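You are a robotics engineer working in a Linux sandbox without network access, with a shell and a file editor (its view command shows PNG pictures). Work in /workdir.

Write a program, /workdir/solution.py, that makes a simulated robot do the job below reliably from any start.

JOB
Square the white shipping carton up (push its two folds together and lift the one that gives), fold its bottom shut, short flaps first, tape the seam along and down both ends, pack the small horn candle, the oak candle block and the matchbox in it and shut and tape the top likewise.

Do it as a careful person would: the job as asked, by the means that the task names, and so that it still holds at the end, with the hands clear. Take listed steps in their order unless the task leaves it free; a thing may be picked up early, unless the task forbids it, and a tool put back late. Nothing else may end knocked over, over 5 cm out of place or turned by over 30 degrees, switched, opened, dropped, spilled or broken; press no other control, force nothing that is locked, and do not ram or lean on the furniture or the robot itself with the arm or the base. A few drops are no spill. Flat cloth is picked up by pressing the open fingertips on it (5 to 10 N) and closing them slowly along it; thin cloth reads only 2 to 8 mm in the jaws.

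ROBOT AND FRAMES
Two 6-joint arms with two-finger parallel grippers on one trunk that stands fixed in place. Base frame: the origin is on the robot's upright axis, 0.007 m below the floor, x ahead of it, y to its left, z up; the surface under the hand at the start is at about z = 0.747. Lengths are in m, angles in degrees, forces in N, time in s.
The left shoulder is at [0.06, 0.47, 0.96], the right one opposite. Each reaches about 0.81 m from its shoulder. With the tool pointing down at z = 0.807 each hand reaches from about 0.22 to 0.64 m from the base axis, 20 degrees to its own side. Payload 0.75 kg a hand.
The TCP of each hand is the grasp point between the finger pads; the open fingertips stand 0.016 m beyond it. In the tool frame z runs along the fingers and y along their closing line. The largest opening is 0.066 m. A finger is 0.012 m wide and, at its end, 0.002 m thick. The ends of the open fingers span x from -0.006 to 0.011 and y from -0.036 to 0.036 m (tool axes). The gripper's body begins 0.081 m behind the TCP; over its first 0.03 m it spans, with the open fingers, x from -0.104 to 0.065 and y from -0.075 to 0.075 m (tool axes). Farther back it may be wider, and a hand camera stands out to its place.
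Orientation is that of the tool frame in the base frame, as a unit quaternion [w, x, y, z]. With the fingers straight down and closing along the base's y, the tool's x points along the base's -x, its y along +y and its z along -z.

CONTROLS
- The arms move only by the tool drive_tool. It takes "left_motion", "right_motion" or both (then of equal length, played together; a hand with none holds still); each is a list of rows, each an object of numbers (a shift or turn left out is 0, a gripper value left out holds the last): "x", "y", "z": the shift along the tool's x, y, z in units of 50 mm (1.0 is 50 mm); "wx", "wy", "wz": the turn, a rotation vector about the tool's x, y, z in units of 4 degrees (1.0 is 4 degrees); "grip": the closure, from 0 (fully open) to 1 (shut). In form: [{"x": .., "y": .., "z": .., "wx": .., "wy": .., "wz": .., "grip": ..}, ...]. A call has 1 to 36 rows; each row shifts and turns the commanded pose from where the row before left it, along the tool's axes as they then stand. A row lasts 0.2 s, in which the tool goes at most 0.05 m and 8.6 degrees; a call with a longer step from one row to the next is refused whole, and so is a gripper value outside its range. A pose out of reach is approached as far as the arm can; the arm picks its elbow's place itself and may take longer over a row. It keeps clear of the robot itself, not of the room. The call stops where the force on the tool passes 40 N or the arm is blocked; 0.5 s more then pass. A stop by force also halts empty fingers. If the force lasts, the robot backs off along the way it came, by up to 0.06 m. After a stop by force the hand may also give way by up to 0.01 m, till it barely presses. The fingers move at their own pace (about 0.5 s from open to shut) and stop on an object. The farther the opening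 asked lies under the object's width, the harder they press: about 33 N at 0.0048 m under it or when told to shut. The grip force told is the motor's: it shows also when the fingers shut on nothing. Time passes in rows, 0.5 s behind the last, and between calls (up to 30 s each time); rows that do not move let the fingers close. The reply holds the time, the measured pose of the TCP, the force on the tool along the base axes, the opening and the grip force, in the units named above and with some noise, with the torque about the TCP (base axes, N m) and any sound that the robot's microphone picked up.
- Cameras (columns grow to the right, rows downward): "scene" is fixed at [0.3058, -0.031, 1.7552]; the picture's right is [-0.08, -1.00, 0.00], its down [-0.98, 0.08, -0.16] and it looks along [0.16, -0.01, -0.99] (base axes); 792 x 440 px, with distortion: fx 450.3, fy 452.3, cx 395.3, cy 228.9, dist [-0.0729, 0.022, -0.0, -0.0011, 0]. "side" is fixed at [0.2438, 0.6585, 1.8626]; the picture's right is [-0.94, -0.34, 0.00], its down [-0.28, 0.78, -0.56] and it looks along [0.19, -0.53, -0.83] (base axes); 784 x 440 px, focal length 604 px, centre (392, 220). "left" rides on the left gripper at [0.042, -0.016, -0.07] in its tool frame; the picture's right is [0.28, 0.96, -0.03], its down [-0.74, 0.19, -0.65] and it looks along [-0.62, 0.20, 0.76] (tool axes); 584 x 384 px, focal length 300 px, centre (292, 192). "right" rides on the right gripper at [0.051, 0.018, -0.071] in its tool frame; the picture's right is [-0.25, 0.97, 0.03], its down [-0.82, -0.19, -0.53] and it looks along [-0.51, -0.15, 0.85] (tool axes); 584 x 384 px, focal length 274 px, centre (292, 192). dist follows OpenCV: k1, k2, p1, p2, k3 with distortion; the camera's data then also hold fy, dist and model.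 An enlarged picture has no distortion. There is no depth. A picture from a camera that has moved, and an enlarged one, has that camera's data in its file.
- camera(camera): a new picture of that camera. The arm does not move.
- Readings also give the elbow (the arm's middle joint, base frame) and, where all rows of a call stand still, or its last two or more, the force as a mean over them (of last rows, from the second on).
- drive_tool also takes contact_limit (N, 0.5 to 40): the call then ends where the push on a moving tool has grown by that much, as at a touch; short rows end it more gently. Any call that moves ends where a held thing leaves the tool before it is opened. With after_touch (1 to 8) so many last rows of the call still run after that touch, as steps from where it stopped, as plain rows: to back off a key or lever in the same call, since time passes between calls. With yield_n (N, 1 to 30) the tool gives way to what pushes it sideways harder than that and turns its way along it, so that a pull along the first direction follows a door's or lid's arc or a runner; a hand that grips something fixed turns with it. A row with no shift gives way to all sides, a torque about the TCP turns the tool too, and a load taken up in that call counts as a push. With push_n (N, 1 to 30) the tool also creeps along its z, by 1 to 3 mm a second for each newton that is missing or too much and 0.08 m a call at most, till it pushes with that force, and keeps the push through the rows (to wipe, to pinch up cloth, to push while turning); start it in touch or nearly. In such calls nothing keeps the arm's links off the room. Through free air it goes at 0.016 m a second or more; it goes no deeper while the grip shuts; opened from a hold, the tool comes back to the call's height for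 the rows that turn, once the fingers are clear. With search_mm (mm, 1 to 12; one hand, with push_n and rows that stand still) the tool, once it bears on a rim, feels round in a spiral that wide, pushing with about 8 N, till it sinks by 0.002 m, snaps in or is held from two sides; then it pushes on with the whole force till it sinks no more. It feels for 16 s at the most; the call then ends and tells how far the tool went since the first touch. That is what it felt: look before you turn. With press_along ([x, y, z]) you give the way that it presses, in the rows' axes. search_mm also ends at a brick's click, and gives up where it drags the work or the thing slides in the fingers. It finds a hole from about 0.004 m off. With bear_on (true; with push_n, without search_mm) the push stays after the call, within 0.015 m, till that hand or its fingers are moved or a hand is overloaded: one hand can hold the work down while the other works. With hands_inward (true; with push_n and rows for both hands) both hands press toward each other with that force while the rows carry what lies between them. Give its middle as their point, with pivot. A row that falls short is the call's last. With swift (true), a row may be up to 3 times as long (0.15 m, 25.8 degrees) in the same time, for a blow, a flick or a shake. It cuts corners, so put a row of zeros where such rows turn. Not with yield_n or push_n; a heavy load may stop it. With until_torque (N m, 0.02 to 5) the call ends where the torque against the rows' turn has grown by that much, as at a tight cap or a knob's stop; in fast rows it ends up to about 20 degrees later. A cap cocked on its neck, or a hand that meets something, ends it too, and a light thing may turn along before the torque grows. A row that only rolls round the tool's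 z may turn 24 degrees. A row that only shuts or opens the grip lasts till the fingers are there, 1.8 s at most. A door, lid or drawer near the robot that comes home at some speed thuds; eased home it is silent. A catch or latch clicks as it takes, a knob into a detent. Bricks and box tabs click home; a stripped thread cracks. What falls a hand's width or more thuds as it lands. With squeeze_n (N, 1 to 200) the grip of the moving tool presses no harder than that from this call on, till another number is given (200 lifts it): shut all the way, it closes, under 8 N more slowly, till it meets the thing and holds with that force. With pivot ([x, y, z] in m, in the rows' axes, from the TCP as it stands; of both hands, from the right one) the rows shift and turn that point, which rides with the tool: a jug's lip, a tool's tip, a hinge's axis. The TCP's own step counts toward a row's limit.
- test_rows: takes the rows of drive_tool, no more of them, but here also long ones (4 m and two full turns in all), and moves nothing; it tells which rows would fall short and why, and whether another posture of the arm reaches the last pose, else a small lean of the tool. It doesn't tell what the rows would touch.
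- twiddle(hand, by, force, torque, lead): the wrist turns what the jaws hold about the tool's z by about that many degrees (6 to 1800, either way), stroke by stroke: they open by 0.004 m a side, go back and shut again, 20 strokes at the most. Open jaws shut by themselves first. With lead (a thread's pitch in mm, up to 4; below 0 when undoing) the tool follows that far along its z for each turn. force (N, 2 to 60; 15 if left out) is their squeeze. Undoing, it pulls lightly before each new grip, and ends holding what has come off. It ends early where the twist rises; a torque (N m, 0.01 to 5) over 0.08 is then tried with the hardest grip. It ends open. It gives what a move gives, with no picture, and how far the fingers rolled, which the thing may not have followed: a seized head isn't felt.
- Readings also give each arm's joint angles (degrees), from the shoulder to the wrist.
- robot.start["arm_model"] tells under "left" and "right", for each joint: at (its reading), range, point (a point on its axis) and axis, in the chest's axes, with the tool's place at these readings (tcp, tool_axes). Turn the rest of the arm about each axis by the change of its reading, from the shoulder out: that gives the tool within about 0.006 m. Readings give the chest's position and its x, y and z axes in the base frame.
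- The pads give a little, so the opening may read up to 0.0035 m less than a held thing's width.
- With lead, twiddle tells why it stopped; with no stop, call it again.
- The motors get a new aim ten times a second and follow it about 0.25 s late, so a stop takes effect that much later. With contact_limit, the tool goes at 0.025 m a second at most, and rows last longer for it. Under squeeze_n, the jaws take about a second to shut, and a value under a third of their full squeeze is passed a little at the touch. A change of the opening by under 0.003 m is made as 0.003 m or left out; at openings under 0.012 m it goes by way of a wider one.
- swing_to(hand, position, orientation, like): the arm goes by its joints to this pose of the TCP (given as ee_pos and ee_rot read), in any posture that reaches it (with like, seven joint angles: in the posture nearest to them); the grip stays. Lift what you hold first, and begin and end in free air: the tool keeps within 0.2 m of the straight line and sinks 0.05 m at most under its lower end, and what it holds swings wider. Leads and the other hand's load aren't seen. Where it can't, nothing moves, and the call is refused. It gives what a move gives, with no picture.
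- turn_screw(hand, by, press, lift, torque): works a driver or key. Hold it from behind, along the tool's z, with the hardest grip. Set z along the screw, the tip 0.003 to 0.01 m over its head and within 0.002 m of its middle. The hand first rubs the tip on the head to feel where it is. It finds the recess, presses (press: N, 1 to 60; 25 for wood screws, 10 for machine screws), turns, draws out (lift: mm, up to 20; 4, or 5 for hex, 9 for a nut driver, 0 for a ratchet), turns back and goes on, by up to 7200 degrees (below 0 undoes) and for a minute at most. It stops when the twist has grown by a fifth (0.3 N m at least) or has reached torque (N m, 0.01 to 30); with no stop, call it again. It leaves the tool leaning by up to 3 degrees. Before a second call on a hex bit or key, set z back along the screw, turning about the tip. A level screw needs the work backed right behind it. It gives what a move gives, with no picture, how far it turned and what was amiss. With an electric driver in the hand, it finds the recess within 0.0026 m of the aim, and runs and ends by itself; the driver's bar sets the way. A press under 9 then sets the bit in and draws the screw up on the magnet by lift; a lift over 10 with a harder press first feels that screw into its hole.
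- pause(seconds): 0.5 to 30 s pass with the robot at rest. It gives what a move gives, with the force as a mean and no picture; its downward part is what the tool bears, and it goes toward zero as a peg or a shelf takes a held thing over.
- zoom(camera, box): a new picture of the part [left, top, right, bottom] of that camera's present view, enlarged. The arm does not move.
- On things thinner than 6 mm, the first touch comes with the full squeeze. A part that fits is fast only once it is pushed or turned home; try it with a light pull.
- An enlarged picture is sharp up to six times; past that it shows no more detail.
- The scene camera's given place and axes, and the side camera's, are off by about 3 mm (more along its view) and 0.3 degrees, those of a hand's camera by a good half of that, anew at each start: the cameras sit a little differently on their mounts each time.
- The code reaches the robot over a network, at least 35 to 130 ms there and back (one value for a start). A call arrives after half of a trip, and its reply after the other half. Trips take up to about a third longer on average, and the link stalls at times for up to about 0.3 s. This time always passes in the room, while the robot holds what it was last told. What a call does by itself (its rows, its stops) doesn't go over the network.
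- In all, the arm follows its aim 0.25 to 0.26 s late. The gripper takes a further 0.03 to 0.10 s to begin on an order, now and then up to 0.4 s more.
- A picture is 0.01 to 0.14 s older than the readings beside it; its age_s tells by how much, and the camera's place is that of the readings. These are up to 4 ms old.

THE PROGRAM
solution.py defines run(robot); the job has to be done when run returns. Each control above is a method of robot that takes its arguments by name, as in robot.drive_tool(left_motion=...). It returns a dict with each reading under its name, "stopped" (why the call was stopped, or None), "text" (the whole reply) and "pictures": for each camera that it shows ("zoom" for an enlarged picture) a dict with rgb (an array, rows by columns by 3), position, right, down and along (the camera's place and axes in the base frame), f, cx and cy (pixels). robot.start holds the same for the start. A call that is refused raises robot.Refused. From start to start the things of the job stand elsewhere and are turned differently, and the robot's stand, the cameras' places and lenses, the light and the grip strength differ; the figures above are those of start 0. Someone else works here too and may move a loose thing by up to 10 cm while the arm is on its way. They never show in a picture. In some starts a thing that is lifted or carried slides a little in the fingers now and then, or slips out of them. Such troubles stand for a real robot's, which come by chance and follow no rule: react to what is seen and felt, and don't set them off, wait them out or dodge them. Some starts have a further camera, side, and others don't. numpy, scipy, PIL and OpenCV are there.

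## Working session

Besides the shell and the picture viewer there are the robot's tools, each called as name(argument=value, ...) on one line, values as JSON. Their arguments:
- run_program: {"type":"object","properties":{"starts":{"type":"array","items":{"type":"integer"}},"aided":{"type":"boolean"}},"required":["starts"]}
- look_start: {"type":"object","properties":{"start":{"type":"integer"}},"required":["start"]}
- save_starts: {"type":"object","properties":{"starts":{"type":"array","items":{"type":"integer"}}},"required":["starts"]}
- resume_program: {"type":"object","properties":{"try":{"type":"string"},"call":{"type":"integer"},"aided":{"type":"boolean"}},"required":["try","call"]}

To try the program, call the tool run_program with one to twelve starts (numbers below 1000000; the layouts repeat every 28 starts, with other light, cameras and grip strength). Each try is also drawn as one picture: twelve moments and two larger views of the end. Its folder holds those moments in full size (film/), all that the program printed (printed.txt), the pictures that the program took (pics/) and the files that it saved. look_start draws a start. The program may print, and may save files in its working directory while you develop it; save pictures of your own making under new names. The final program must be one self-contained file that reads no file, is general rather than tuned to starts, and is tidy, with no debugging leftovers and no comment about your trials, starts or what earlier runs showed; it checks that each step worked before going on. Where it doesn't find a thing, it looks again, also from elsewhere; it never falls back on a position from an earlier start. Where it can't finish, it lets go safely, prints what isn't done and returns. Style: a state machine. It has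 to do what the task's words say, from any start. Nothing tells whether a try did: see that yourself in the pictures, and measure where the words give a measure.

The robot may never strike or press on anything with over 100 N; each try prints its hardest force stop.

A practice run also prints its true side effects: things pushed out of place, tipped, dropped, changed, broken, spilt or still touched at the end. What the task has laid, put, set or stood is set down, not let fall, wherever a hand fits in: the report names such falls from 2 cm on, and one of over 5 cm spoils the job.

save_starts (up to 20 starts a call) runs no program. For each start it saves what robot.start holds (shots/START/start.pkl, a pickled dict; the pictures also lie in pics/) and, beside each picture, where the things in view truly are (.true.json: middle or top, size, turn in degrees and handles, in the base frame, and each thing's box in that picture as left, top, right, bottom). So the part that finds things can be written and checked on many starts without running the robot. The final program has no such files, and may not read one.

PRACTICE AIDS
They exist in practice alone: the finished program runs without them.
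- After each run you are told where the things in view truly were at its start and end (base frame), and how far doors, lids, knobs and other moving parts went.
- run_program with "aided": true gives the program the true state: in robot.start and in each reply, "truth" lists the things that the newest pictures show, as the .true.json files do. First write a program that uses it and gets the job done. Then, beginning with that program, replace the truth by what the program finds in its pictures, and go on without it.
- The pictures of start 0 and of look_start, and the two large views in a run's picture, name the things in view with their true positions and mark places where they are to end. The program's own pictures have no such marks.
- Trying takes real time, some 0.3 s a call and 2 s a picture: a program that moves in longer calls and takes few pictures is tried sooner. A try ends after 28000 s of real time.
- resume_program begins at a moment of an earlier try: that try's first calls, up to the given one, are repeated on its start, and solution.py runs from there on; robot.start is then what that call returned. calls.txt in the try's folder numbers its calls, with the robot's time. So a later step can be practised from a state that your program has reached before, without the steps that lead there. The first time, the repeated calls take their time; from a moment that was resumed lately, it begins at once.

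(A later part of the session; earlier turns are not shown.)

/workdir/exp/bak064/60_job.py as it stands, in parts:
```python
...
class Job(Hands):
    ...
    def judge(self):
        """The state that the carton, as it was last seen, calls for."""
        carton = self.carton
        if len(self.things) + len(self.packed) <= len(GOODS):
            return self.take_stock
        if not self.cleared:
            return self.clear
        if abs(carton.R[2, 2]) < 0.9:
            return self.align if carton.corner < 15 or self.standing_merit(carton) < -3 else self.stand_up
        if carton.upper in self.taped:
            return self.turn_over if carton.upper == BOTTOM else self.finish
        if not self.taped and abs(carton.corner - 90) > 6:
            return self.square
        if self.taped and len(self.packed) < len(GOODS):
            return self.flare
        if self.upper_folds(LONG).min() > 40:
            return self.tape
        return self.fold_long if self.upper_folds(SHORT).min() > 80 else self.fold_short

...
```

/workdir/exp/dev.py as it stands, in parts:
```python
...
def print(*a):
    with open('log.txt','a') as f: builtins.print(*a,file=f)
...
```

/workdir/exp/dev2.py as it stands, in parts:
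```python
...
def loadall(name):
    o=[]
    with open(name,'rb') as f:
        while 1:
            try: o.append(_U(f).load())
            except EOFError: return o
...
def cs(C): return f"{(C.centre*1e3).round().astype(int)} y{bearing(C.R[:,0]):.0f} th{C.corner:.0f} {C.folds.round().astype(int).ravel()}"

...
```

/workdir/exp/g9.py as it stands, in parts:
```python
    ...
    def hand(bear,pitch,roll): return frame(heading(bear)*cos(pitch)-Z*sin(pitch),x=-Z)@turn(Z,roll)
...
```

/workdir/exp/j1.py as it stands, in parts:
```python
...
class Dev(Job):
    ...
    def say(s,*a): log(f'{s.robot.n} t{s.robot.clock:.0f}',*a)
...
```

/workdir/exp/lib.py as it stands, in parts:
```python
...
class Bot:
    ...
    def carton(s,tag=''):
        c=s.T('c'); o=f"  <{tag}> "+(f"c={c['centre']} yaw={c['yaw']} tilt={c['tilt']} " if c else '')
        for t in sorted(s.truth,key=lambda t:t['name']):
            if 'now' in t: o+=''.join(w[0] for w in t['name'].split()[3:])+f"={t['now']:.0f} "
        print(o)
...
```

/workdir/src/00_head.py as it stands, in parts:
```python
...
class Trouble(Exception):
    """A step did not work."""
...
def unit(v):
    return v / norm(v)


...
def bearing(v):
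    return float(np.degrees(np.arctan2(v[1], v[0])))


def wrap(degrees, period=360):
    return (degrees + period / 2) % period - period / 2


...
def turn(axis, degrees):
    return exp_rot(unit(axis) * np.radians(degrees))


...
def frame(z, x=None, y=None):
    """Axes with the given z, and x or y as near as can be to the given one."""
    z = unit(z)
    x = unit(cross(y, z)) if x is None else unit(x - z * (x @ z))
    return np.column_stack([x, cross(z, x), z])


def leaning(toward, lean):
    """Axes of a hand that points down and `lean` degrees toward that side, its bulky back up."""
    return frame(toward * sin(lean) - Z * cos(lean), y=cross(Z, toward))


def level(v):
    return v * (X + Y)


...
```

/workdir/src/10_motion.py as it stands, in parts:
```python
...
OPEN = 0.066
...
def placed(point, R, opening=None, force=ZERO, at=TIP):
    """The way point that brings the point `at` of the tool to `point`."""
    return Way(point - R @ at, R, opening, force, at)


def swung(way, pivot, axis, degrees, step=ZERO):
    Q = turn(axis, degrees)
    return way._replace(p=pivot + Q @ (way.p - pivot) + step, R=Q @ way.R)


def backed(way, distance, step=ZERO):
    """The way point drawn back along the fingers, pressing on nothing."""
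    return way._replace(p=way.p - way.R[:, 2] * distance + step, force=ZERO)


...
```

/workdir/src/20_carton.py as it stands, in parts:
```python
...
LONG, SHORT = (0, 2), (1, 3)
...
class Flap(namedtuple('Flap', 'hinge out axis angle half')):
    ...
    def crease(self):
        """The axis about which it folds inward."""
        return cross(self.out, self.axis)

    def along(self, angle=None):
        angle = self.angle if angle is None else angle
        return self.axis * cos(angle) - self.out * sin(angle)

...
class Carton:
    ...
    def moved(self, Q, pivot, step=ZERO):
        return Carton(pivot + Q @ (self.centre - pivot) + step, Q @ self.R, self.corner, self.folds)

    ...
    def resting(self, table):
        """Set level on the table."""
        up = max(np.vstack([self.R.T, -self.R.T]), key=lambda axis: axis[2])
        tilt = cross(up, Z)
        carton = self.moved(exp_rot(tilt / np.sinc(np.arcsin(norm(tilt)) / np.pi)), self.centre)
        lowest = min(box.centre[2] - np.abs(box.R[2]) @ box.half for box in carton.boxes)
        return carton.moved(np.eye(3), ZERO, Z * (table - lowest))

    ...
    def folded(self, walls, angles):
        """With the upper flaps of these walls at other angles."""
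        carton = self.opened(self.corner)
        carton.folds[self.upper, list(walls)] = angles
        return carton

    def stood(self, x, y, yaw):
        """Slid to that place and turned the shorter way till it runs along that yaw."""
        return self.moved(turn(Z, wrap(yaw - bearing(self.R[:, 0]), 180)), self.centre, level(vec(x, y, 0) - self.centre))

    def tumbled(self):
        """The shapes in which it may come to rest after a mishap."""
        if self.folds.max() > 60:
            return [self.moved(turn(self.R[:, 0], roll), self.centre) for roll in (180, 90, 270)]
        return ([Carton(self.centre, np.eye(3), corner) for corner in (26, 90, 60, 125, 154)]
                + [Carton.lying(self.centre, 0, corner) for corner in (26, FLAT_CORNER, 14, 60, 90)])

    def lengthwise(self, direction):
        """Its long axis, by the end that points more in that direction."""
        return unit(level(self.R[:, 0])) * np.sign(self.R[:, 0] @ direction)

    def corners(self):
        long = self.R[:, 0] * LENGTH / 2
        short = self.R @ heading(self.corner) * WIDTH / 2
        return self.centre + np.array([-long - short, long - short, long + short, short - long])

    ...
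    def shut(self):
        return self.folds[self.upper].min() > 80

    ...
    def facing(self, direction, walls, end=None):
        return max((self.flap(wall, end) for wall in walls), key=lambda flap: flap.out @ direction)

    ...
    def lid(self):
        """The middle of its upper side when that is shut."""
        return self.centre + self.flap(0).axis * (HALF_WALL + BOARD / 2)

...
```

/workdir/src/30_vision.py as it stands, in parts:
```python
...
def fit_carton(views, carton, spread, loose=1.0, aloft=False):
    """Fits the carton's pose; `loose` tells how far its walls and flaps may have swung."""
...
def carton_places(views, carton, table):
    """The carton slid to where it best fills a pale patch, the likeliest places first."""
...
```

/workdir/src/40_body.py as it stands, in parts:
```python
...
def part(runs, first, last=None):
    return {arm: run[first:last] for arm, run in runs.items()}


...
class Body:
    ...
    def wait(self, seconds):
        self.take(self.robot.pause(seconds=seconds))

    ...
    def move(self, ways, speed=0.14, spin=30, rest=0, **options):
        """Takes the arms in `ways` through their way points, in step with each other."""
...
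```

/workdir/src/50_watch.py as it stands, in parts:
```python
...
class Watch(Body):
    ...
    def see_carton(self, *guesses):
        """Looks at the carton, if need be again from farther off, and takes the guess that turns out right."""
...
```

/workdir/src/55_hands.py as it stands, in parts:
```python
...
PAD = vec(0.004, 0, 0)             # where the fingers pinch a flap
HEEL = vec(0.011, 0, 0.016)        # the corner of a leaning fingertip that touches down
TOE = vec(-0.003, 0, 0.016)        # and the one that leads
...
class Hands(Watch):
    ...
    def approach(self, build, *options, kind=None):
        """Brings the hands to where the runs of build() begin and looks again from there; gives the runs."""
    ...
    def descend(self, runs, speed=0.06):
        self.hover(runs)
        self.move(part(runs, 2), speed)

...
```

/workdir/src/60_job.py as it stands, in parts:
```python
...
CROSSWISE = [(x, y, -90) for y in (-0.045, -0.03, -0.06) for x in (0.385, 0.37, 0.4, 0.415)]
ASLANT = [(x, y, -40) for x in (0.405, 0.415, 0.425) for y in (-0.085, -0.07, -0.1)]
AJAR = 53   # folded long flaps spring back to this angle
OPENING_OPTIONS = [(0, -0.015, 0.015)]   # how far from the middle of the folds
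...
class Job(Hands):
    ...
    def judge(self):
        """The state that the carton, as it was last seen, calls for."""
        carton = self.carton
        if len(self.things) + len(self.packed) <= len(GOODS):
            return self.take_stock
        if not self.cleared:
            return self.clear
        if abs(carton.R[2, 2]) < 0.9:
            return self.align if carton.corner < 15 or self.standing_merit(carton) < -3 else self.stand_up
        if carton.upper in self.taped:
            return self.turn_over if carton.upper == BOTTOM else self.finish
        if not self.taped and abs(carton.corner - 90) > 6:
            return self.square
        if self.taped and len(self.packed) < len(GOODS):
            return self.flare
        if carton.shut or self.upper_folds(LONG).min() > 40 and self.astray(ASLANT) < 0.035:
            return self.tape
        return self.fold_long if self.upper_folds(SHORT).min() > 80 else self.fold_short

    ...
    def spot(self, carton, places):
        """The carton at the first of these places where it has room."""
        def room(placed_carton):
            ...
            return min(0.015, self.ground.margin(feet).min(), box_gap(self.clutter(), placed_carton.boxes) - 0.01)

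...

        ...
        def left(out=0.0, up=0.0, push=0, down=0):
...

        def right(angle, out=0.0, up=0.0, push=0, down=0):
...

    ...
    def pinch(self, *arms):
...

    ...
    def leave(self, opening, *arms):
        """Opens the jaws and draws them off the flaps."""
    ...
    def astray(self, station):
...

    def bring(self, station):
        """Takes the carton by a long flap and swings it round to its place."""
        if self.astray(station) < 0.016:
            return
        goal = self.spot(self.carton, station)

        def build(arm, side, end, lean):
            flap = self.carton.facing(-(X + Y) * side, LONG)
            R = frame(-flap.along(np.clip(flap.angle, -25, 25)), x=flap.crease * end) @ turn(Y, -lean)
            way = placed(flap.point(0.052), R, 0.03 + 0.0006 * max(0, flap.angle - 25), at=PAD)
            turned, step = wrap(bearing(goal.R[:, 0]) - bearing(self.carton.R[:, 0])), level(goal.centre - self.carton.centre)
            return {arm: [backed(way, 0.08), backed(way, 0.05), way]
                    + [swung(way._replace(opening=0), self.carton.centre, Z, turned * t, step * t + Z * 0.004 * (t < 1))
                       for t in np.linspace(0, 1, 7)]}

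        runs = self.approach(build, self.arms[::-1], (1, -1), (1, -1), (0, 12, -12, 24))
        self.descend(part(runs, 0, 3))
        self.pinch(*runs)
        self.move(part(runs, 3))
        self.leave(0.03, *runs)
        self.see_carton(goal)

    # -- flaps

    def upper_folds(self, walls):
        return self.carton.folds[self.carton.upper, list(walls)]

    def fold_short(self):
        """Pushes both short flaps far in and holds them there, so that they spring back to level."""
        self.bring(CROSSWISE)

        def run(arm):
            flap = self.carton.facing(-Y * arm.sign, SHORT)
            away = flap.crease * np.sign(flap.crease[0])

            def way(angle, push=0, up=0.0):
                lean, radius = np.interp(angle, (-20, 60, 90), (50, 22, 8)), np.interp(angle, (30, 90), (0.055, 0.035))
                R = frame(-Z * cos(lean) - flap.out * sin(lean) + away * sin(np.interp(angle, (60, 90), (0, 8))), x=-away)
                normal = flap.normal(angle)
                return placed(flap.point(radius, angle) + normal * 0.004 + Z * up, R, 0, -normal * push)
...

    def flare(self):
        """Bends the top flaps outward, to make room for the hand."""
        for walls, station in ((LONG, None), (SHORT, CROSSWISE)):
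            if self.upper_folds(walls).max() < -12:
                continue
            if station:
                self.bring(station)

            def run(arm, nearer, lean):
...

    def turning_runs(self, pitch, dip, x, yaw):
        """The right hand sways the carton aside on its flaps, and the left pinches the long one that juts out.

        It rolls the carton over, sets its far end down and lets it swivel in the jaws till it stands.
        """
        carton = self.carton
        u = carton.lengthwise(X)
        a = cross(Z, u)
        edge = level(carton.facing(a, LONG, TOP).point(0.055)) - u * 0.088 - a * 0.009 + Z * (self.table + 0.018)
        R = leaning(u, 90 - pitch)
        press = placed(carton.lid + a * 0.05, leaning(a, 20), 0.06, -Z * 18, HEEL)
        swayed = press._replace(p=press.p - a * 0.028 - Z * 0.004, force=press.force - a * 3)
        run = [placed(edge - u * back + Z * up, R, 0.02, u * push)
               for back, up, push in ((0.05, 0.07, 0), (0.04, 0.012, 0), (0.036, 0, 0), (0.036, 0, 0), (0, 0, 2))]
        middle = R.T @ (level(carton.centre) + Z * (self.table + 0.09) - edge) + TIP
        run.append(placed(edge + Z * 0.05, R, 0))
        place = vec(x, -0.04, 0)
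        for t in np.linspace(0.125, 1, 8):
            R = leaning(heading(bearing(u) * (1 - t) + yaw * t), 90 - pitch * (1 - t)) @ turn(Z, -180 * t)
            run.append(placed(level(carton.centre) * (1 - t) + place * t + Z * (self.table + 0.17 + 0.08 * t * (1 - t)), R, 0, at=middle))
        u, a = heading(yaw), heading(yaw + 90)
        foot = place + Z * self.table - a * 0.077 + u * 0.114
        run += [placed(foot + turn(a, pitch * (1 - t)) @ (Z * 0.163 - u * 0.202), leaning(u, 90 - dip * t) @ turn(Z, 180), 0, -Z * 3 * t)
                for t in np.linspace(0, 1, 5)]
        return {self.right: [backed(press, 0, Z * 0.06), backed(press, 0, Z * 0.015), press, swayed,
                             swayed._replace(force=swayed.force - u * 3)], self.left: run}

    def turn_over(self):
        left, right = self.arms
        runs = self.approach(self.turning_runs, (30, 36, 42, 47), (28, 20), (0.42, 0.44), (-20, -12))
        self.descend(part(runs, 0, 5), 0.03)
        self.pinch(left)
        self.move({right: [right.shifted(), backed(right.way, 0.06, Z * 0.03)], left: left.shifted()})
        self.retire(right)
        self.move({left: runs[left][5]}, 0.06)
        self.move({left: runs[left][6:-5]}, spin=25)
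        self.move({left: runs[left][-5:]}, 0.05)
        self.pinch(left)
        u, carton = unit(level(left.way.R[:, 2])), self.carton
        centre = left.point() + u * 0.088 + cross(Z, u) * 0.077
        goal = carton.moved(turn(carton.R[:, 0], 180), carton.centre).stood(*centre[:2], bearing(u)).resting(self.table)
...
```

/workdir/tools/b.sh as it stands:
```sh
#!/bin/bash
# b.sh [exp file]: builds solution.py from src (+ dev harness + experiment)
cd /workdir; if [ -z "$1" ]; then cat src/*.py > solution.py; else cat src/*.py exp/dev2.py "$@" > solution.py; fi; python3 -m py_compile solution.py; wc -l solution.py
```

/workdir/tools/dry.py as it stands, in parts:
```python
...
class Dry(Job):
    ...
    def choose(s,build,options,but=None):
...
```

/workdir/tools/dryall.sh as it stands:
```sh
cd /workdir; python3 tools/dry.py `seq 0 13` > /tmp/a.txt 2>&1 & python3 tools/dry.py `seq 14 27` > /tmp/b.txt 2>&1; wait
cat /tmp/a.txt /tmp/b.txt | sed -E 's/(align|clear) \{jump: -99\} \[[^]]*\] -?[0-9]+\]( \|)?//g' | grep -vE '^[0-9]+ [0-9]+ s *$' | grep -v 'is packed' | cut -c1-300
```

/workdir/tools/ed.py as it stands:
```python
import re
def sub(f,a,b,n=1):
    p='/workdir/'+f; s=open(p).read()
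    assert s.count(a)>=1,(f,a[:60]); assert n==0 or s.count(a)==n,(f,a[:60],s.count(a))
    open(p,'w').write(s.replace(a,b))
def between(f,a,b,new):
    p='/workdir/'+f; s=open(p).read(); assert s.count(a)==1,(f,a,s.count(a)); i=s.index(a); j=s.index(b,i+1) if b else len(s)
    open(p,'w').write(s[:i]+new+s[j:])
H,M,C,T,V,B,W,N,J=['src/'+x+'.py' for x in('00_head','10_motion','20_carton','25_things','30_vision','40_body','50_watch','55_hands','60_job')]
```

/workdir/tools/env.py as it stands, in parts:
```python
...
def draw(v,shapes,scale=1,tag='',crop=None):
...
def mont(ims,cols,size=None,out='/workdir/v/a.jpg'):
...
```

```bash
cd /workdir; cat tools/dry.py | cut -c1-200; cat > /tmp/a.py <<'E'
exec(open('/workdir/tools/env.py').read())
for run in ['066_start229','062_start195','066_start220']:
    f=sorted(glob.glob(f'/workdir/runs/{run}/state_*_turn_over_*'))[0]
    job=loadall(f)[0][0]; C=job.carton; print(run,cs(C))
    for yaw in(-40,-25):
      for x in (0.405,0.44):
        o=[]
        for y in(-0.085,-0.11,-0.135,-0.16):
            job.carton=C.stood(x,y,yaw)
            o.append([round(job.choose(job.turning_runs,[[p],(28,20),(.42,.44),(-20,-12)])[0]) for p in(30,34)])
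        print(yaw,x,o)
E
python3 /tmp/a.py
```

```text
exec(open('/workdir/tools/env.py').read())
fit_carton=lambda v,g,*a,**k: Fit(g,1,100,None)
class FakeGround:
    def __init__(s,T,O):
        t=T.get('folded blue t-shirt'); s.y=t['centre'][1]-.12 if t else .25
        s.plain=(PLAN[...,1]>s.y+.31)&(PLAN[...,0]>.33)&(PLAN[...,0]<.65)
        s.room=np.minimum(s.y-PLAN[...,1],PLAN[...,0]-.27)
        g=PLAN[::5,::5].reshape(-1,3); g=g[(abs(g-t['centre'])[:,:2]<[.112,.094]).all(1)] if t else g[:0]; s.heaps=np.c_[g+Z*(O[2]+.025),np.full(len(g),.02)]
    def margin(s,p): return s.y-p[:,1]
    def add(s,t): pass
class Dry(Job):
    def __init__(s,n):
        super().__init__(start(n)); s.n=n; s.rows=0; s.reset(); O,u,a=LAY[n%28]['flat']; s.table=O[2]; T=truth0(n)
        s.carton=Carton.lying(O+u*.185+Z*FLAT_HEIGHT,bearing(u),FLAT_CORNER); s.ground=FakeGround(T,O)
        s.things={k:truething(k,T[TN[k]]) for k in TN if TN[k] in T}
        if Gun not in s.things: s.things[Gun]=Gun(O+u*.5,turn(Z,bearing(u)+90))
        for a in s.arms: a.width=OPEN
    def reset(s): s.worst={}
    def note(s,k,v): s.worst[k]=min(s.worst.get(k,999),round(v))
    def play(s,steps,**o):
        n=len(next(iter(steps.values()))); s.rows+=n+3; free=sys._getframe(1).f_code.co_name =='follow'; s.heard='rip'
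        for i in range(n):
            for a,st in steps.items():
                if not free: s.note('jump',-np.degrees(np.abs(st[i][0]-a.q).max()))
                a.q,a.way=st[i]; a.read=a.q
                if a.way.opening is not None: a.width=max(a.way.opening,a.grip.width if a.grip else .003)
                if not free: s.note('ease'+a.name[0],ease(a.q)); s.note('elb'+a.name[0],np.degrees(a.q[2]))
            if i%2 and i<n-1: continue
            B=[a.balls(a.q) for a in s.arms]; s.note('arms',1e3*ball_gap(*B)); B=np.vstack([b for b,a in zip(B,s.arms) if a in steps])
            s.note('plat',1e3*box_gap(B,[PLATFORM])); s.note('table',1e3*((B[:,2]-B[:,3]).min()-s.table))
            if sys._getframe(2).f_code.co_name in('sweep','wring'): s.note('box',1e3*box_gap(B,s.carton.boxes))
        return True
    def wait(s,t): s.rows+=t*5
    def anchor(s,a): pass
    def see_gun(s,a): pass
    def swing(s,a,q): a.q=a.read=q
    def holds(s,a): return a.grip is not None
    def hand_views(s,*a): return []
    def room_views(s,*a): return []
    def see_thing(s,*a): return True
    def see_tape(s,d):
        u,lid=s.carton.lengthwise(X),s.carton.lid
        for arm,end in ((s.right,1),(s.left,-1)):
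            tab=lid+u*end*(LENGTH/2+BOARD)-Z*.025
            def ok(q):
                p,R=arm.true_pose(q); return unit(p+R@s.mounts[arm][0]-tab)@u*end>.42
            Q=list(itertools.islice(filter(ok,s.viewpoints(arm,tab,.22,0)),9)); s.note('views',len(Q))
            if Q: s.travel(arm,Q[0],OPEN)
        return True
    def see_carton(s,*G):
        if sys._getframe(1).f_code.co_name!='align': return super().see_carton(*G)
        g=G[0]; k=s.option[0]; c=s.carton; s.carton=c.moved(turn(Z,k*wrap(bearing(g.R[:,0])-bearing(c.R[:,0]))),c.centre,k*level(g.centre-c.centre))
    def dragging_run(s,*a): s.last=0,a[2],a[1][-1]-a[1][0]; return super().dragging_run(*a)
    def drag(s,*a,**k): super().drag(*a,**k); s.worst['opt'].append(f'drag {s.last[2][:2].round(2)} {s.last[1]:.0f}'); s.note('jump',-99)
    def find(s,k,near): s.things[k]=s.things[k].nudged(vec(*s.last[2],s.last[1],0))
    def glance(s,*a): pass
    def recognise(s,v,g,aloft=0): return Fit(g[0],1,100,None)
    def choose(s,build,options,but=None):
        r=super().choose(build,options,but)
        if sys._getframe(1).f_code.co_name in('approach','easiest','tape'): s.worst.setdefault('opt',[]).append((round(r[0]),*[getattr(o,'name',o) for o in r[1]]))
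        return r
LIM=dict(views=4,jump=-26,easel=-1,easer=-1,elbl=37,elbr=37,arms=8,plat=4,table=-8,box=5)
def dry(n,first='clear',only=None):
    j=Dry(n); st=getattr(j,first); out=[]
    for _ in range(40):
        if not st: break
        j.reset(); name=st.__name__; j.attempts[j.attempt(st)]+=1
        try: st=st()
        except Trouble as e: out.append(f"{name} FAIL {e} {j.worst.get('opt')} L{traceback.extract_tb(e.__traceback__)[1].lineno}"); break
        bad={k:v for k,v in j.worst.items() if k in LIM and v<LIM[k]}
        if bad or only: out.append(f"{name} {bad} {j.worst.get('opt','')}".replace("'",''))
    print(n,round(j.rows/5),'s',' | '.join(out))
if __name__=='__main__':
    for n in sys.argv[1:]: dry(int(n),only=len(sys.argv)==2)
066_start229 [410 -86 867] y-40 th88 [90 90 90 90  2  4  4  1]
-40 0.405 [[1, 2], [5, 5], [5, 5], [5, 5]]
-40 0.44 [[-16, -15], [-2, -2], [5, 5], [5, 5]]
-25 0.405 [[-13, -1], [-13, -1], [-13, -1], [-13, -1]]
-25 0.44 [[1, 5], [1, 5], [1, 3], [1, 0]]
062_start195 [406 -85 871] y-40 th88 [90 90 90 90  1  0  2  0]
-40 0.405 [[-10, -9], [5, 5], [5, 5], [5, 5]]
-40 0.44 [[-32, -28], [-9, -8], [5, 5], [5, 5]]
-25 0.405 [[-10, 1], [-10, 1], [-10, 1], [-10, 1]]
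-25 0.44 [[4, 5], [4, 5], [4, 4], [2, 0]]
066_start220 [404 -87 874] y-41 th89 [90 90 90 90  2  0  2  0]
-40 0.405 [[5, 5], [5, 5], [5, 5], [5, 5]]
-40 0.44 [[5, 5], [5, 5], [5, 5], [5, 5]]
-25 0.405 [[-8, 4], [-8, 4], [-8, 4], [-8, 3]]
-25 0.44 [[5, 5], [5, 5], [5, 5], [3, 2]]
```

```bash
cd /workdir && cat > /tmp/e.py <<'E'
exec(open('/workdir/tools/ed.py').read())
between(J,"    def bring(self, station):","    # -- flaps",'''    def bring(self, station):
        """Takes the carton to its place: by a long flap, or by two corners if it is shut."""
        if self.astray(station) > 0.016:
            goal = self.spot(self.carton, station)
            (self.shove if self.upper_folds(LONG).min() > 40 else self.tow)(goal)
            self.see_carton(goal)

    def along_with(self, way, goal, lift=0.0):
        """Way points that go along with the carton to the goal."""
        turned, step = wrap(bearing(goal.R[:, 0]) - bearing(self.carton.R[:, 0])), level(goal.centre - self.carton.centre)
        ways = [swung(way, self.carton.centre, Z, turned * t, step * t + Z * lift * (t < 1)) for t in np.linspace(0, 1, 7)]
        return [moved._replace(force=moved.R @ way.R.T @ way.force) for moved in ways]

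    def tow(self, goal):
        def build(arm, side, end, lean):
            flap = self.carton.facing(-(X + Y) * side, LONG)
            R = frame(-flap.along(np.clip(flap.angle, -25, 25)), x=flap.crease * end) @ turn(Y, -lean)
            way = placed(flap.point(0.052), R, 0.036, at=PAD)
            return {arm: [backed(way, 0.08), backed(way, 0.05), way] + self.along_with(way._replace(opening=0), goal, 0.004)}

        runs = self.approach(build, self.arms[::-1], (1, -1), (1, -1), (0, 12, -12, 24))
        self.descend(part(runs, 0, 3))
        self.pinch(*runs)
        self.move(part(runs, 3))
        self.leave(0.03, *runs)

    def shove(self, goal):
        """The open hands cage two opposite corners and slide the carton along."""
        def run(corner, lean):
            toward = -unit(self.carton.flap(corner % 4).out + self.carton.flap((corner - 1) % 4).out)
            point = level(self.carton.corners()[corner % 4]) + Z * (self.carton.lid[2] - 0.026) + toward * 0.027
            way = placed(point, leaning(toward, lean), OPEN, toward, TOE)
            off = [backed(way, 0, Z * up - toward * 0.018) for up in (0.085, 0.045, 0)]
            return off + self.along_with(way, goal) + [self.along_with(clear, goal)[-1] for clear in off[::-1]]

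        self.descend(self.approach(lambda *option: {arm: run(option[2] + arm.sign, lean) for arm, lean in zip(self.arms, option)},
                                   (20, 35, 8), (20, 35, 8), range(4)), 0.04)

''')
between(J,"    def flare(self):","    def turning_runs",'''    def flaring_runs(self, walls, nearer, lean):
        def run(arm):
            flap = self.carton.facing(-Y * arm.sign, walls)
            away = flap.crease * np.sign(flap.crease[0])

            def way(angle, tilt, opening=0.0, radius=0.052):
                return placed(flap.point(radius, angle) - away * nearer, turn(flap.crease, tilt) @ leaning(away, lean),
                              opening, at=PAD)

            first = way(flap.angle, -12, 0.05, 0.07)
            return ([backed(first, 0.065), backed(first, 0.035), first, way(min(flap.angle, 5), -12, 0.05)]
                    + [way(angle, angle) for angle in (-12, -30, -45, -35, -22)])

        return {arm: run(arm) for arm in self.arms}

    def flare(self):
        """Bends the top flaps outward, to make room for the hand."""
        for walls, station, nearer in ((LONG, LENGTHWISE, (0, 0.03, 0.06)), (SHORT, CROSSWISE, (0, 0.025))):
            if self.upper_folds(walls).max() < -12:
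                continue
            options = [walls], nearer, (0, 12, 24)
            if walls is SHORT or self.choose(self.flaring_runs, options)[0] < -3:
                self.bring(station)
            runs = self.approach(self.flaring_runs, *options)
            self.descend(part(runs, 0, 4))
            self.pinch(*self.arms)
            self.move(part(runs, 4, -2))
            self.wait(4)
            self.move(part(runs, -2))
            self.leave(0.025, *self.arms)
            self.see_carton(self.carton.folded(walls, -21))
            return self.flare
        self.bring(CROSSWISE)
        return self.pack

''')
sub(J,"""        runs = self.approach(self.turning_runs, (30, 36, 42, 47), (28, 20), (0.42, 0.44), (-20, -12))
        self.descend(part(runs, 0, 5), 0.03)
        self.pinch(left)
""","""        options = (30, 33), (28, 20), (0.42, 0.44), (-20, -12)
        if self.choose(self.turning_runs, options)[0] < 0:
            self.bring(ASIDE)
        runs = self.approach(self.turning_runs, *options)
        self.descend(part(runs, 0, 5), 0.03)
        self.pinch(left)
        if (right.point(HEEL) - left.point()) @ self.carton.lengthwise(X) > 0.102 and left.width < 0.0035:
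            raise Trouble('the flap is barely in the jaws')
""")
sub(J,"""ASLANT = [(x, y, -40) for x in (0.405, 0.415, 0.425) for y in (-0.085, -0.07, -0.1)]
""","""LENGTHWISE = [(x, y, -25) for y in (-0.04, -0.06) for x in (0.42, 0.44)]
ASLANT = [(x, y, -40) for x in (0.405, 0.415, 0.425) for y in (-0.085, -0.07, -0.1)]
ASIDE = [(x, -0.13, -40) for x in (0.41, 0.425)]
""")
sub(J,"""        left, right = self.arms
        from_wall =""","""        left, right = self.arms
        if self.astray(ASLANT) > 0.028:
            self.bring(ASLANT)
        from_wall =""")
sub(J,"if carton.shut or self.upper_folds(LONG).min() > 40 and self.astray(ASLANT) < 0.035:","if self.upper_folds(LONG).min() > 40:")
E
python3 /tmp/e.py; cat > exp/sh.py <<'E'
job.state='sh'
for st in (ASIDE,[(0.39,0.0,-80)],ASLANT):
    job.bring(st); job.say('goal',st[0])
E
echo "x_sh" > exp/aid.txt; tools/b.sh exp/j1.py; python3 tools/smoke.py 3 | tail -2; bash tools/dryall.sh; ls runs/066_start226 | grep tape
```

```text
2550 solution.py
685 t911 END

state_249_tape_450.6.pkl
state_597_tape_1007.0.pkl
tapes.pkl
```

resume_program(try="066_start220", call=361, aided=true)

```text
start 220: the program ran to its end; ended at 671 s after 59 calls; force stops 0; side effects: none; picture: runs/070_start220/film.png
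truly, at the start (base frame, m): white shipping carton middle [0.414, -0.097, 0.75], turned -93.0 degrees; small horn candle middle [0.376, 0.108, 0.763], turned 106.0 degrees; white shipping carton inside top [0.37, -0.095, 0.827], turned -93.0 degrees; oak candle block middle [0.568, 0.101, 0.766], turned -91.0 degrees; matchbox middle [0.583, 0.008, 0.76], turned -83.0 degrees; white shipping carton left bottom flap middle [0.331, -0.058, 0.757], turned to 0.0 degrees (shut 90.0, open 0.0); white shipping carton front bottom flap middle [0.326, -0.093, 0.75], turned to 0.0 degrees (shut 90.0, open 0.0); folded blue t-shirt middle [0.425, 0.295, 0.78], turned -86.0 degrees; white shipping carton back bottom flap middle [0.319, -0.243, 0.759], turned to 0.0 degrees (shut 90.0, open 0.0); folded blue t-shirt middle [0.435, 0.299, 0.759], turned -89.0 degrees; white shipping carton left wall middle [0.416, -0.062, 0.757], turned to 2.0 degrees (shut 90.0, open 0.0); white shipping carton right bottom flap middle [0.321, -0.278, 0.753], turned to -0.0 degrees (shut 90.0, open 0.0); white shipping carton back wall middle [0.408, -0.247, 0.759], turned to 178.0 degrees (shut 90.0, open 0.0); white shipping carton right wall middle [0.406, -0.282, 0.753], turned to 2.0 degrees (shut 90.0, open 0.0); white shipping carton left top flap middle [0.501, -0.066, 0.757], turned to 0.0 degrees (shut 90.0, open 0.0); white shipping carton front top flap middle [0.503, -0.101, 0.75], turned to 0.0 degrees (shut 90.0, open 0.0)
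truly, at the end (base frame, m): white shipping carton middle [0.352, -0.141, 0.875], turned -41.0 degrees; small horn candle middle [0.454, 0.578, 0.763], turned 89.0 degrees; white shipping carton inside top [0.402, -0.083, 0.92], turned -41.0 degrees; oak candle block middle [0.496, 0.682, 0.766], turned -90.0 degrees; matchbox middle [0.625, 0.513, 0.76], turned 4.0 degrees; white shipping carton left bottom flap middle [0.347, -0.037, 0.922], turned to 90.4 degrees (shut 90.0, open 0.0); white shipping carton front bottom flap middle [0.377, -0.112, 0.926], turned to 90.2 degrees (shut 90.0, open 0.0); white shipping carton left wall middle [0.319, -0.011, 0.875], turned to 88.4 degrees (shut 90.0, open 0.0); white shipping carton back bottom flap middle [0.43, -0.056, 0.926], turned to 90.3 degrees (shut 90.0, open 0.0); white shipping carton right bottom flap middle [0.46, -0.132, 0.922], turned to 90.0 degrees (shut 90.0, open 0.0); white shipping carton back wall middle [0.455, -0.027, 0.875], turned to 91.6 degrees (shut 90.0, open 0.0); white shipping carton left top flap middle [0.319, -0.011, 0.79], turned to -0.6 degrees (shut 90.0, open 0.0); white shipping carton right wall middle [0.488, -0.157, 0.875], turned to 88.4 degrees (shut 90.0, open 0.0); white shipping carton front top flap middle [0.352, -0.141, 0.786], turned to 0.9 degrees (shut 90.0, open 0.0); white shipping carton back top flap middle [0.455, -0.027, 0.786], turned to 0.4 degrees (shut 90.0, open 0.0); white shipping carton right top flap middle [0.488, -0.157, 0.79], turned to 0.2 degrees (shut 90.0, open 0.0)
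truly, parts that move: white shipping carton left bottom flap turns from 90 (shut) to 0 (open) degrees: 0 at the start, 0 to 90.5 on the way, 90.4 at the end; white shipping carton front bottom flap turns from 90 (shut) to 0 (open) degrees: 0 at the start, 0 to 90.3 on the way, 90.2 at the end; white shipping carton back bottom flap turns from 90 (shut) to 0 (open) degrees: 0 at the start, 0 to 90.3 on the way, 90.3 at the end; white shipping carton left wall turns from 90 (shut) to 0 (open) degrees: 2 at the start, 2 to 88.4 on the way, 88.4 at the end; white shipping carton right bottom flap turns from 90 (shut) to 0 (open) degrees: -0 at the start, -0 to 90.3 on the way, 90 at the end; white shipping carton back wall turns from 90 (shut) to 0 (open) degrees: 178 at the start, 91.6 to 178 on the way, 91.6 at the end; white shipping carton right wall turns from 90 (shut) to 0 (open) degrees: 2 at the start, 2 to 88.4 on the way, 88.4 at the end; white shipping carton left top flap turns from 90 (shut) to 0 (open) degrees: 0 at the start, -0.6 to 0 on the way, -0.6 at the end
```

```bash
cd /workdir && cut -c1-170 runs/070_start220/log.txt; grep -n "def carton_places" -A48 src/30_vision.py;  grep -n "def refold" -A28 src/30_vision.py; grep -n "def best_fit" -A5 src/30_vision.py
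```

```text
21 t622  see [ 408 -127  874] y-38 th88 [90 90 90 90  2  0  0 -1] 0.58/192 d[0 0 0] r[1 0 0] c0 f[0 0 0 0]
21 t622 goal (0.41, -0.13, -40)
40 t647  see [388  -1 874] y-75 th88 [90 90 90 90  1  0  0 -1] 0.66/191 d[ 0 -1  0] r[0 0 0] c0 f[ 0  0  0 -1]
40 t647 goal (0.39, 0.0, -80)
59 t671  see [401 -82 874] y-41 th88 [90 90 90 90  1  0  0 -1] 0.60/191 d[0 0 0] r[1 0 0] c0 f[0 0 0 0]
59 t671 goal (0.405, -0.085, -40)
247:def carton_places(views, carton, table):
248-    """The carton slid to where it best fills a pale patch, the likeliest places first."""
249-    heights = np.linspace(carton.faces[0][PANEL_OF < 4, :, 2].max(), table + 0.008, 1 if carton.shut else 3)
250-    pale = np.min([paleness(views, height) for height in heights], axis=0)
251-    points = np.vstack([carton.flap(1).hinge, carton.flap(3).hinge, *carton.faces[0]]) - carton.centre
252-    yaws, scores = np.arange(0, 360, 5), []
253-    for yaw in yaws:
254-        spots = ((points @ turn(Z, -yaw))[:, 1::-1] / CELL + 95.5).astype(np.int32)
255-        inside = cv2.fillConvexPoly(np.zeros((191, 191), np.uint8), cv2.convexHull(spots), 1)
256-        if carton.shut:
257-            cv2.line(inside, *spots[:2].tolist(), 0, round(TAPE_WIDTH / CELL))
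258-        around = cv2.dilate(inside, disc(0.04)) - inside
259-        scores.append(cv2.filter2D(pale, -1, inside / inside.sum() - 0.5 * around / around.sum()))
260-    reachable = (PLAN[..., 0] > 0.28) & (PLAN[..., 0] < 0.6) & (np.abs(PLAN[..., 1]) < 0.4)
261-    for centre, yaw in peaks(np.array(scores) * reachable, yaws, 360, 16):
262-        yield carton.moved(turn(Z, yaw), carton.centre, centre - level(carton.centre))
263-
264-
265-def find_flat(views, table):
266-    """The two ways round in which the flat carton may lie."""
267-    flat = next(carton_places(views, Carton.lying(Z * (table + FLAT_HEIGHT), 0, FLAT_CORNER), table))
268-    return [flat, flat.moved(turn(Z, 180), flat.centre)]
269-
270-
271-def fit_thing(views, thing, spread, lift=0.001):
272-    views = [view for view in views if view.shows(thing.balls[None, :, :3]).any()] or views[:1]
273-    return fit(views, thing.nudged, [spread * 2, spread * 2, lift, 15, thing.size_spread], spread)
274-
275-
276-def refit(views, thing):
277-    """The best of the fits from the thing's pose and from those that look much like it."""
278-    return best_fit(fit_thing(views, thing.nudged([*thing.R[:, 0] * slide, turned, 0]), 0.004) for slide, turned in thing.look_alikes)
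279-
280-
281-def match_scores(views, strokes, ink, table, yaws):
282-    """How well level strokes match the views at each yaw and each spot of the plan."""
283-    total, weight = 0, 1.0
284-    for colours, shown in plan_pictures(views, table + strokes[..., 2].mean()):
285-        inked = cv2.morphologyEx(colours @ ink.astype(np.float32), cv2.MORPH_CLOSE, disc(0.006))
286-        slope = np.stack(np.gradient(cv2.GaussianBlur(inked, (0, 0), 0.9)))
287-        shown = cv2.erode(shown, disc(0.009))
288-        total = total + slope * shown / (np.hypot(*slope) + 0.06)
289-        weight = weight + shown
290-    slopes = total / weight
291-    inward = np.cross(Z, strokes[:, -1] - strokes[:, 0])
292-    inward = np.repeat(inward / np.linalg.norm(inward, axis=1)[:, None], 5, axis=0)
293-    half = int(np.linalg.norm(strokes, axis=2).max() / CELL) + 2
294-    scores = []
295-    for yaw in yaws:
181:def refold(views, found):
182-    """Tries whether the upper flaps of a standing carton fit better at quite other angles."""
183-    if abs(found.shape.R[2, 2]) > 0.9 and not found.shape.shut:
184-        for walls, angle in itertools.product([LONG, SHORT, *zip(LONG + SHORT)], (-8, 45, 88)):
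185-            if all(abs(angle - found.shape.flap(wall).angle) > 22 for wall in walls):
186-                other = fit_carton(views, found.shape.folded(walls, angle), 0.012)
187-                if other.support > found.support + 0.025 and other.support * other.count > found.support * found.count:
188-                    found = other
189-    return found
190-
191-
192-def tape_votes(views, middle, along, across):
193-    """For points of the line middle +- along, on a face of the carton: how many more views show tape than none."""
194-    grid = middle + np.linspace(-1, 1, 21)[:, None, None] * along + np.linspace(-0.06, 0.06, 25)[:, None] * across
195-    votes = np.zeros(len(grid))
196-    for view in views:
197-        if unit(view.place() - middle) @ cross(unit(along), across) > 0.3:
198-            warmth = sample(view.blurred(0.7), view.project(grid)) @ [0, 1, 1]
199-            taped = np.mean(warmth[:, 9:16] > np.percentile(warmth, 30) + 0.3, axis=1) > 0.6
200-            votes += view.shows(grid[:, 6:19]).all(axis=1) * np.where(taped, 1, -1)
201-    return votes
202-
203-
204-# A plan of the table, in which things are searched for.
205-CELL = 0.003
206-PLAN = np.stack(np.meshgrid(np.arange(0.14, 0.8, CELL), np.arange(-0.85, 0.9, CELL), 0, indexing='ij'), -1)[:, :, 0]
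207-
208-
209-def cells(points):
153:def best_fit(fits):
154-    return max(fits, key=lambda found: found.support)
155-
156-
157-def calibrate(views, carton):
158-    """Finds the arms' and the cameras' errors from their views of the flat carton."""
```

```bash
cd /workdir; ls tools; cat > /tmp/a.py <<'E'
exec(open('/workdir/tools/env.py').read())
S=[s for s in loadall('/workdir/runs/067_start220/sights.pkl') if s[1]=='see']
for st,_,views,guesses,T,shape,table in S[:2]:
    print(st,cs(T),[round(v,2) for v in fit_carton(views,T,.02)[1:3]])
    for sh in guesses+guesses[0].tumbled():
        t=time.time(); o=[]
        for c in itertools.islice(carton_places(views,sh.resting(table),table),5):
            f=fit_carton(views,c,.02); o.append(f"{(c.centre*1e3).round().astype(int)}{bearing(c.R[:,0]):.0f}:{f.support:.2f}/{f.count}")
        print('  ',*o,round(time.time()-t,1))
st,_,views,guesses,T,shape,table=S[0]
mont([draw(v,[T,shape]) for v in views],2,(520,320))
E
python3 /tmp/a.py; sed -n 95,180p src/30_vision.py; grep -n "def paleness" -B14 -A16 src/30_vision.py
```

```text
b.sh
calfit.py
calls.py
calmodel.py
dry.py
dryall.sh
ed.py
env.py
fric.py
fric2.py
jerr.py
last.sh
layouts.py
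lg.sh
mk.sh
mont.py
more.py
plot.py
pp.py
rect.py
refoldlog.py
scan1.py
scan2.py
smoke.py
smoke_more.py
tapelog.py
tapes.py
tapeview.py
track.py
turnlog.py
turnlog2.py
turnlog3.py
x.sh
turn_over [332 -25 800] y-90 th88 [90 90 90 90  5  0 -1  0] [np.float64(0.73), 115]
   [362 -22 800]95:0.34/128 [362 -22 800]-85:0.34/118 [335 -58 800]0:0.30/121 [ 392 -400  800]-75:0.03/55 [ 329 -346  800]-25:0.16/74 1.7
   [323 -19 874]90:0.49/125 [287 -52 874]0:0.38/136 [287  14 874]0:0.33/118 [323 -19 874]-90:0.46/130 [323 -70 874]90:0.50/124 1.5
   [395 -25 826]-90:0.45/103 [287 -25 826]90:0.44/99 [395 -40 826]-90:0.45/104 [287 -40 826]90:0.44/99 [392  17 826]-90:0.35/105 1.6
   [395 -25 826]90:0.46/104 [287 -25 826]-90:0.42/99 [395 -40 826]90:0.47/104 [287 -40 826]-90:0.43/99 [392  17 826]90:0.33/104 1.5
recover [336 -52 800] y-97 th88 [90 90 90 90  5  0 -1  0] [np.float64(0.74), 153]
   [326 -43 874]-99:0.48/174 [326 -43 874]81:0.46/187 [296 -10 874]171:0.35/180 [287 -76 874]176:0.37/185 [323 -58 874]-99:0.48/174 1.6
   [368 -52 800]101:0.43/160 [368 -52 800]-79:0.43/161 [344 -19 800]-99:0.74/154 [329 -61 800]-104:0.73/155 [371 -67 800]106:0.31/184 1.6
   [401 -46 826]86:0.40/167 [293 -37 826]-94:0.44/112 [401 -61 826]81:0.40/168 [293 -52 826]-94:0.44/112 [ 392 -100  826]81:0.32/155 1.6
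   [305 -37 826]76:0.31/167 [377 -55 826]-104:0.44/154 [302 -52 826]76:0.31/169 [374 -70 826]-104:0.43/158 [383 -31 826]-99:0.43/155 1.6
        length = np.linalg.norm(chord, axis=1)
        index = np.flatnonzero(shape.visible(strokes, self.eye) & self.shows(strokes).all(axis=1) & (length > 3))
        if not len(index):
            return index, np.zeros((0, 2)), np.zeros((0, 2)), np.zeros(0)
        pixels, normal = pixels[index], (chord[:, ::-1] * [1, -1])[index] / length[index, None]
        width = max(1.0, spread * self.focal[0] / norm(strokes[index].mean(axis=(0, 1)) - self.eye))
        blur = float(np.clip(2 ** np.round(np.log2(width / 5)), 0.7, 4))
        steps = np.arange(-np.ceil(4 * width / blur) - 4, np.ceil(4 * width / blur) + 5) * blur / 2
        grid = pixels[:, :, None] + steps[:, None] * normal[:, None, None]
        profile = sample(self.blurred(blur), grid).mean(axis=1)
        free = sample(self.free, grid).min(axis=1) > 0.99
        change = profile[:, 6:] - profile[:, :-6]
        ink = np.broadcast_to(shape.ink, (len(strokes), 3))[index, None]
        size = np.linalg.norm(change, axis=2) * np.where(np.sum(change * ink, axis=2) < 0, 0.3, 1)
        before, here, after = size[:, :-2], size[:, 1:-1], size[:, 2:]
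        peak = (here >= before) & (here > after) & free[:, :-8] & free[:, 8:]
        strength = peak * here ** 2 / (here ** 2 + 0.12 ** 2)
        offset = steps[4:-4] + blur / 4 * (after - before) / np.maximum(2 * here - before - after, 1e-6) * peak
        best = np.arange(len(index)), np.argmax(strength * np.exp(-0.5 * (offset / width) ** 2), axis=1)
        return index, normal, pixels.mean(axis=1) + offset[best][:, None] * normal, strength[best]


Fit = namedtuple('Fit', 'shape support count error')


def fit(views, build, sigma, spread):
    """Moves the shape build(x) onto the edges in the views; x has the prior spread `sigma`.

    Gives the shape, the share of its visible outline that is borne out, how many strokes
    that outline has, and how unsure x remains.
    """
    sigma = np.array(sigma, float)
    x = np.zeros(len(sigma))

    def misfit(values):
        shape = build(values * sigma)
        return np.concatenate([
            np.sum((view.project(shape.outline(view.place())[index]).mean(axis=1) - seen) * normal, axis=1)
            for view, (index, normal, seen, _) in zip(views, found)])

    for reach in np.r_[np.geomspace(spread, 0.001, int(2.5 * np.log(spread / 0.001)) + 2), 0.001]:
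        shape = build(x * sigma)
        scales = [view.focal[0] / norm(view.place() - shape.centre) for view in views]
        found = [view.edges(shape, reach) for view in views]
        strength = np.concatenate([f[3] for f in found])
        noise = np.concatenate([np.full(len(f[0]), np.hypot(0.4, 0.4 * reach * s)) for f, s in zip(found, scales)])
        residual = misfit(x) / noise
        jacobian = np.column_stack([(misfit(x + d * 0.01) / noise - residual) / 0.01 for d in np.eye(len(x))])
        step = np.zeros(len(x))
        for _ in range(6):
            weighted = jacobian.T * strength / (1 + (residual + jacobian @ step) ** 2) / 2
            information = weighted @ jacobian + np.eye(len(x))
            step = -np.linalg.solve(information, weighted @ residual + x)
        x = x + step
    support = np.sum(strength / (1 + (residual + jacobian @ step) ** 4 / 30)) / max(len(strength), 1)
    return Fit(build(x * sigma), support, len(strength), np.sqrt(np.diag(np.linalg.inv(information))) * sigma)


def best_fit(fits):
    return max(fits, key=lambda found: found.support)


def calibrate(views, carton):
    """Finds the arms' and the cameras' errors from their views of the flat carton."""
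    carriers = list(dict.fromkeys(view.carrier for view in views))
    priors = [ARM_ERRORS if isinstance(c, Arm) else np.repeat([0.004, 0.006], 3) for c in carriers]
    sigma = [vec(0.03, 0.03, 0.015, 6, 0.3)] + priors

    def build(x):
        place, *errors = np.split(x, np.cumsum([len(s) for s in sigma])[:-1])
        for carrier, error in zip(carriers, errors):
            carrier.error = error
        return Carton.lying(carton.centre + place[:3], bearing(carton.R[:, 0]) + place[3], carton.corner + place[4])

    return fit(views, build, np.concatenate(sigma), 0.03)


def fit_carton(views, carton, spread, loose=1.0, aloft=False):
    """Fits the carton's pose; `loose` tells how far its walls and flaps may have swung."""
    folds = np.full((2, 4), 3.0)
    folds[carton.upper] = 10
    folds[carton.folds.min(axis=1) > 80] = 0.3
    rocking = vec(0.002, 1.5, 1.5) * (4 if aloft else 1)
    return fit(views, carton.nudged, np.r_[spread * 2, spread * 2, rocking, 8, 6 * loose, folds.ravel() * loose], spread)


222-        yield sample(view.blurred(blur), pixels), (sample(view.free, pixels) > 0.99).astype(np.float32)
223-
224-
225-def peaks(scores, yaws, symmetry, apart):
226-    """The spots of the plan and the yaws with the best scores, each somewhat apart from those before."""
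227-    while True:
228-        best, *spot = np.unravel_index(scores.argmax(), scores.shape)
229-        centre = PLAN[tuple(spot)]
230-        yield centre, yaws[best]
231-        distance = np.linalg.norm(PLAN - centre, axis=2)
232-        scores[:, distance < 0.04] *= 0.9
233-        scores[(np.abs(wrap(yaws - yaws[best], symmetry)) < apart)[:, None, None] & (distance < 0.015)] = 0
234-
235-
236:def paleness(views, height):
237-    """How much paler than the wood a level plane looks, from -1 to 0.4."""
238-    total, weight = np.zeros(PLAN.shape[:2], np.float32), 0.3
239-    for colours, shown in plan_pictures(views, height):
240-        tint = np.abs(colours @ [0, 1, 1])
241-        if shown.sum() > 2000:
242-            total += shown * np.clip(1.6 - 3 * tint / max(0.5, np.percentile(tint[shown > 0], 85)), -1, 0.4)
243-            weight = weight + shown
244-    return total / weight
245-
246-
247-def carton_places(views, carton, table):
248-    """The carton slid to where it best fills a pale patch, the likeliest places first."""
249-    heights = np.linspace(carton.faces[0][PANEL_OF < 4, :, 2].max(), table + 0.008, 1 if carton.shut else 3)
250-    pale = np.min([paleness(views, height) for height in heights], axis=0)
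251-    points = np.vstack([carton.flap(1).hinge, carton.flap(3).hinge, *carton.faces[0]]) - carton.centre
252-    yaws, scores = np.arange(0, 360, 5), []
```

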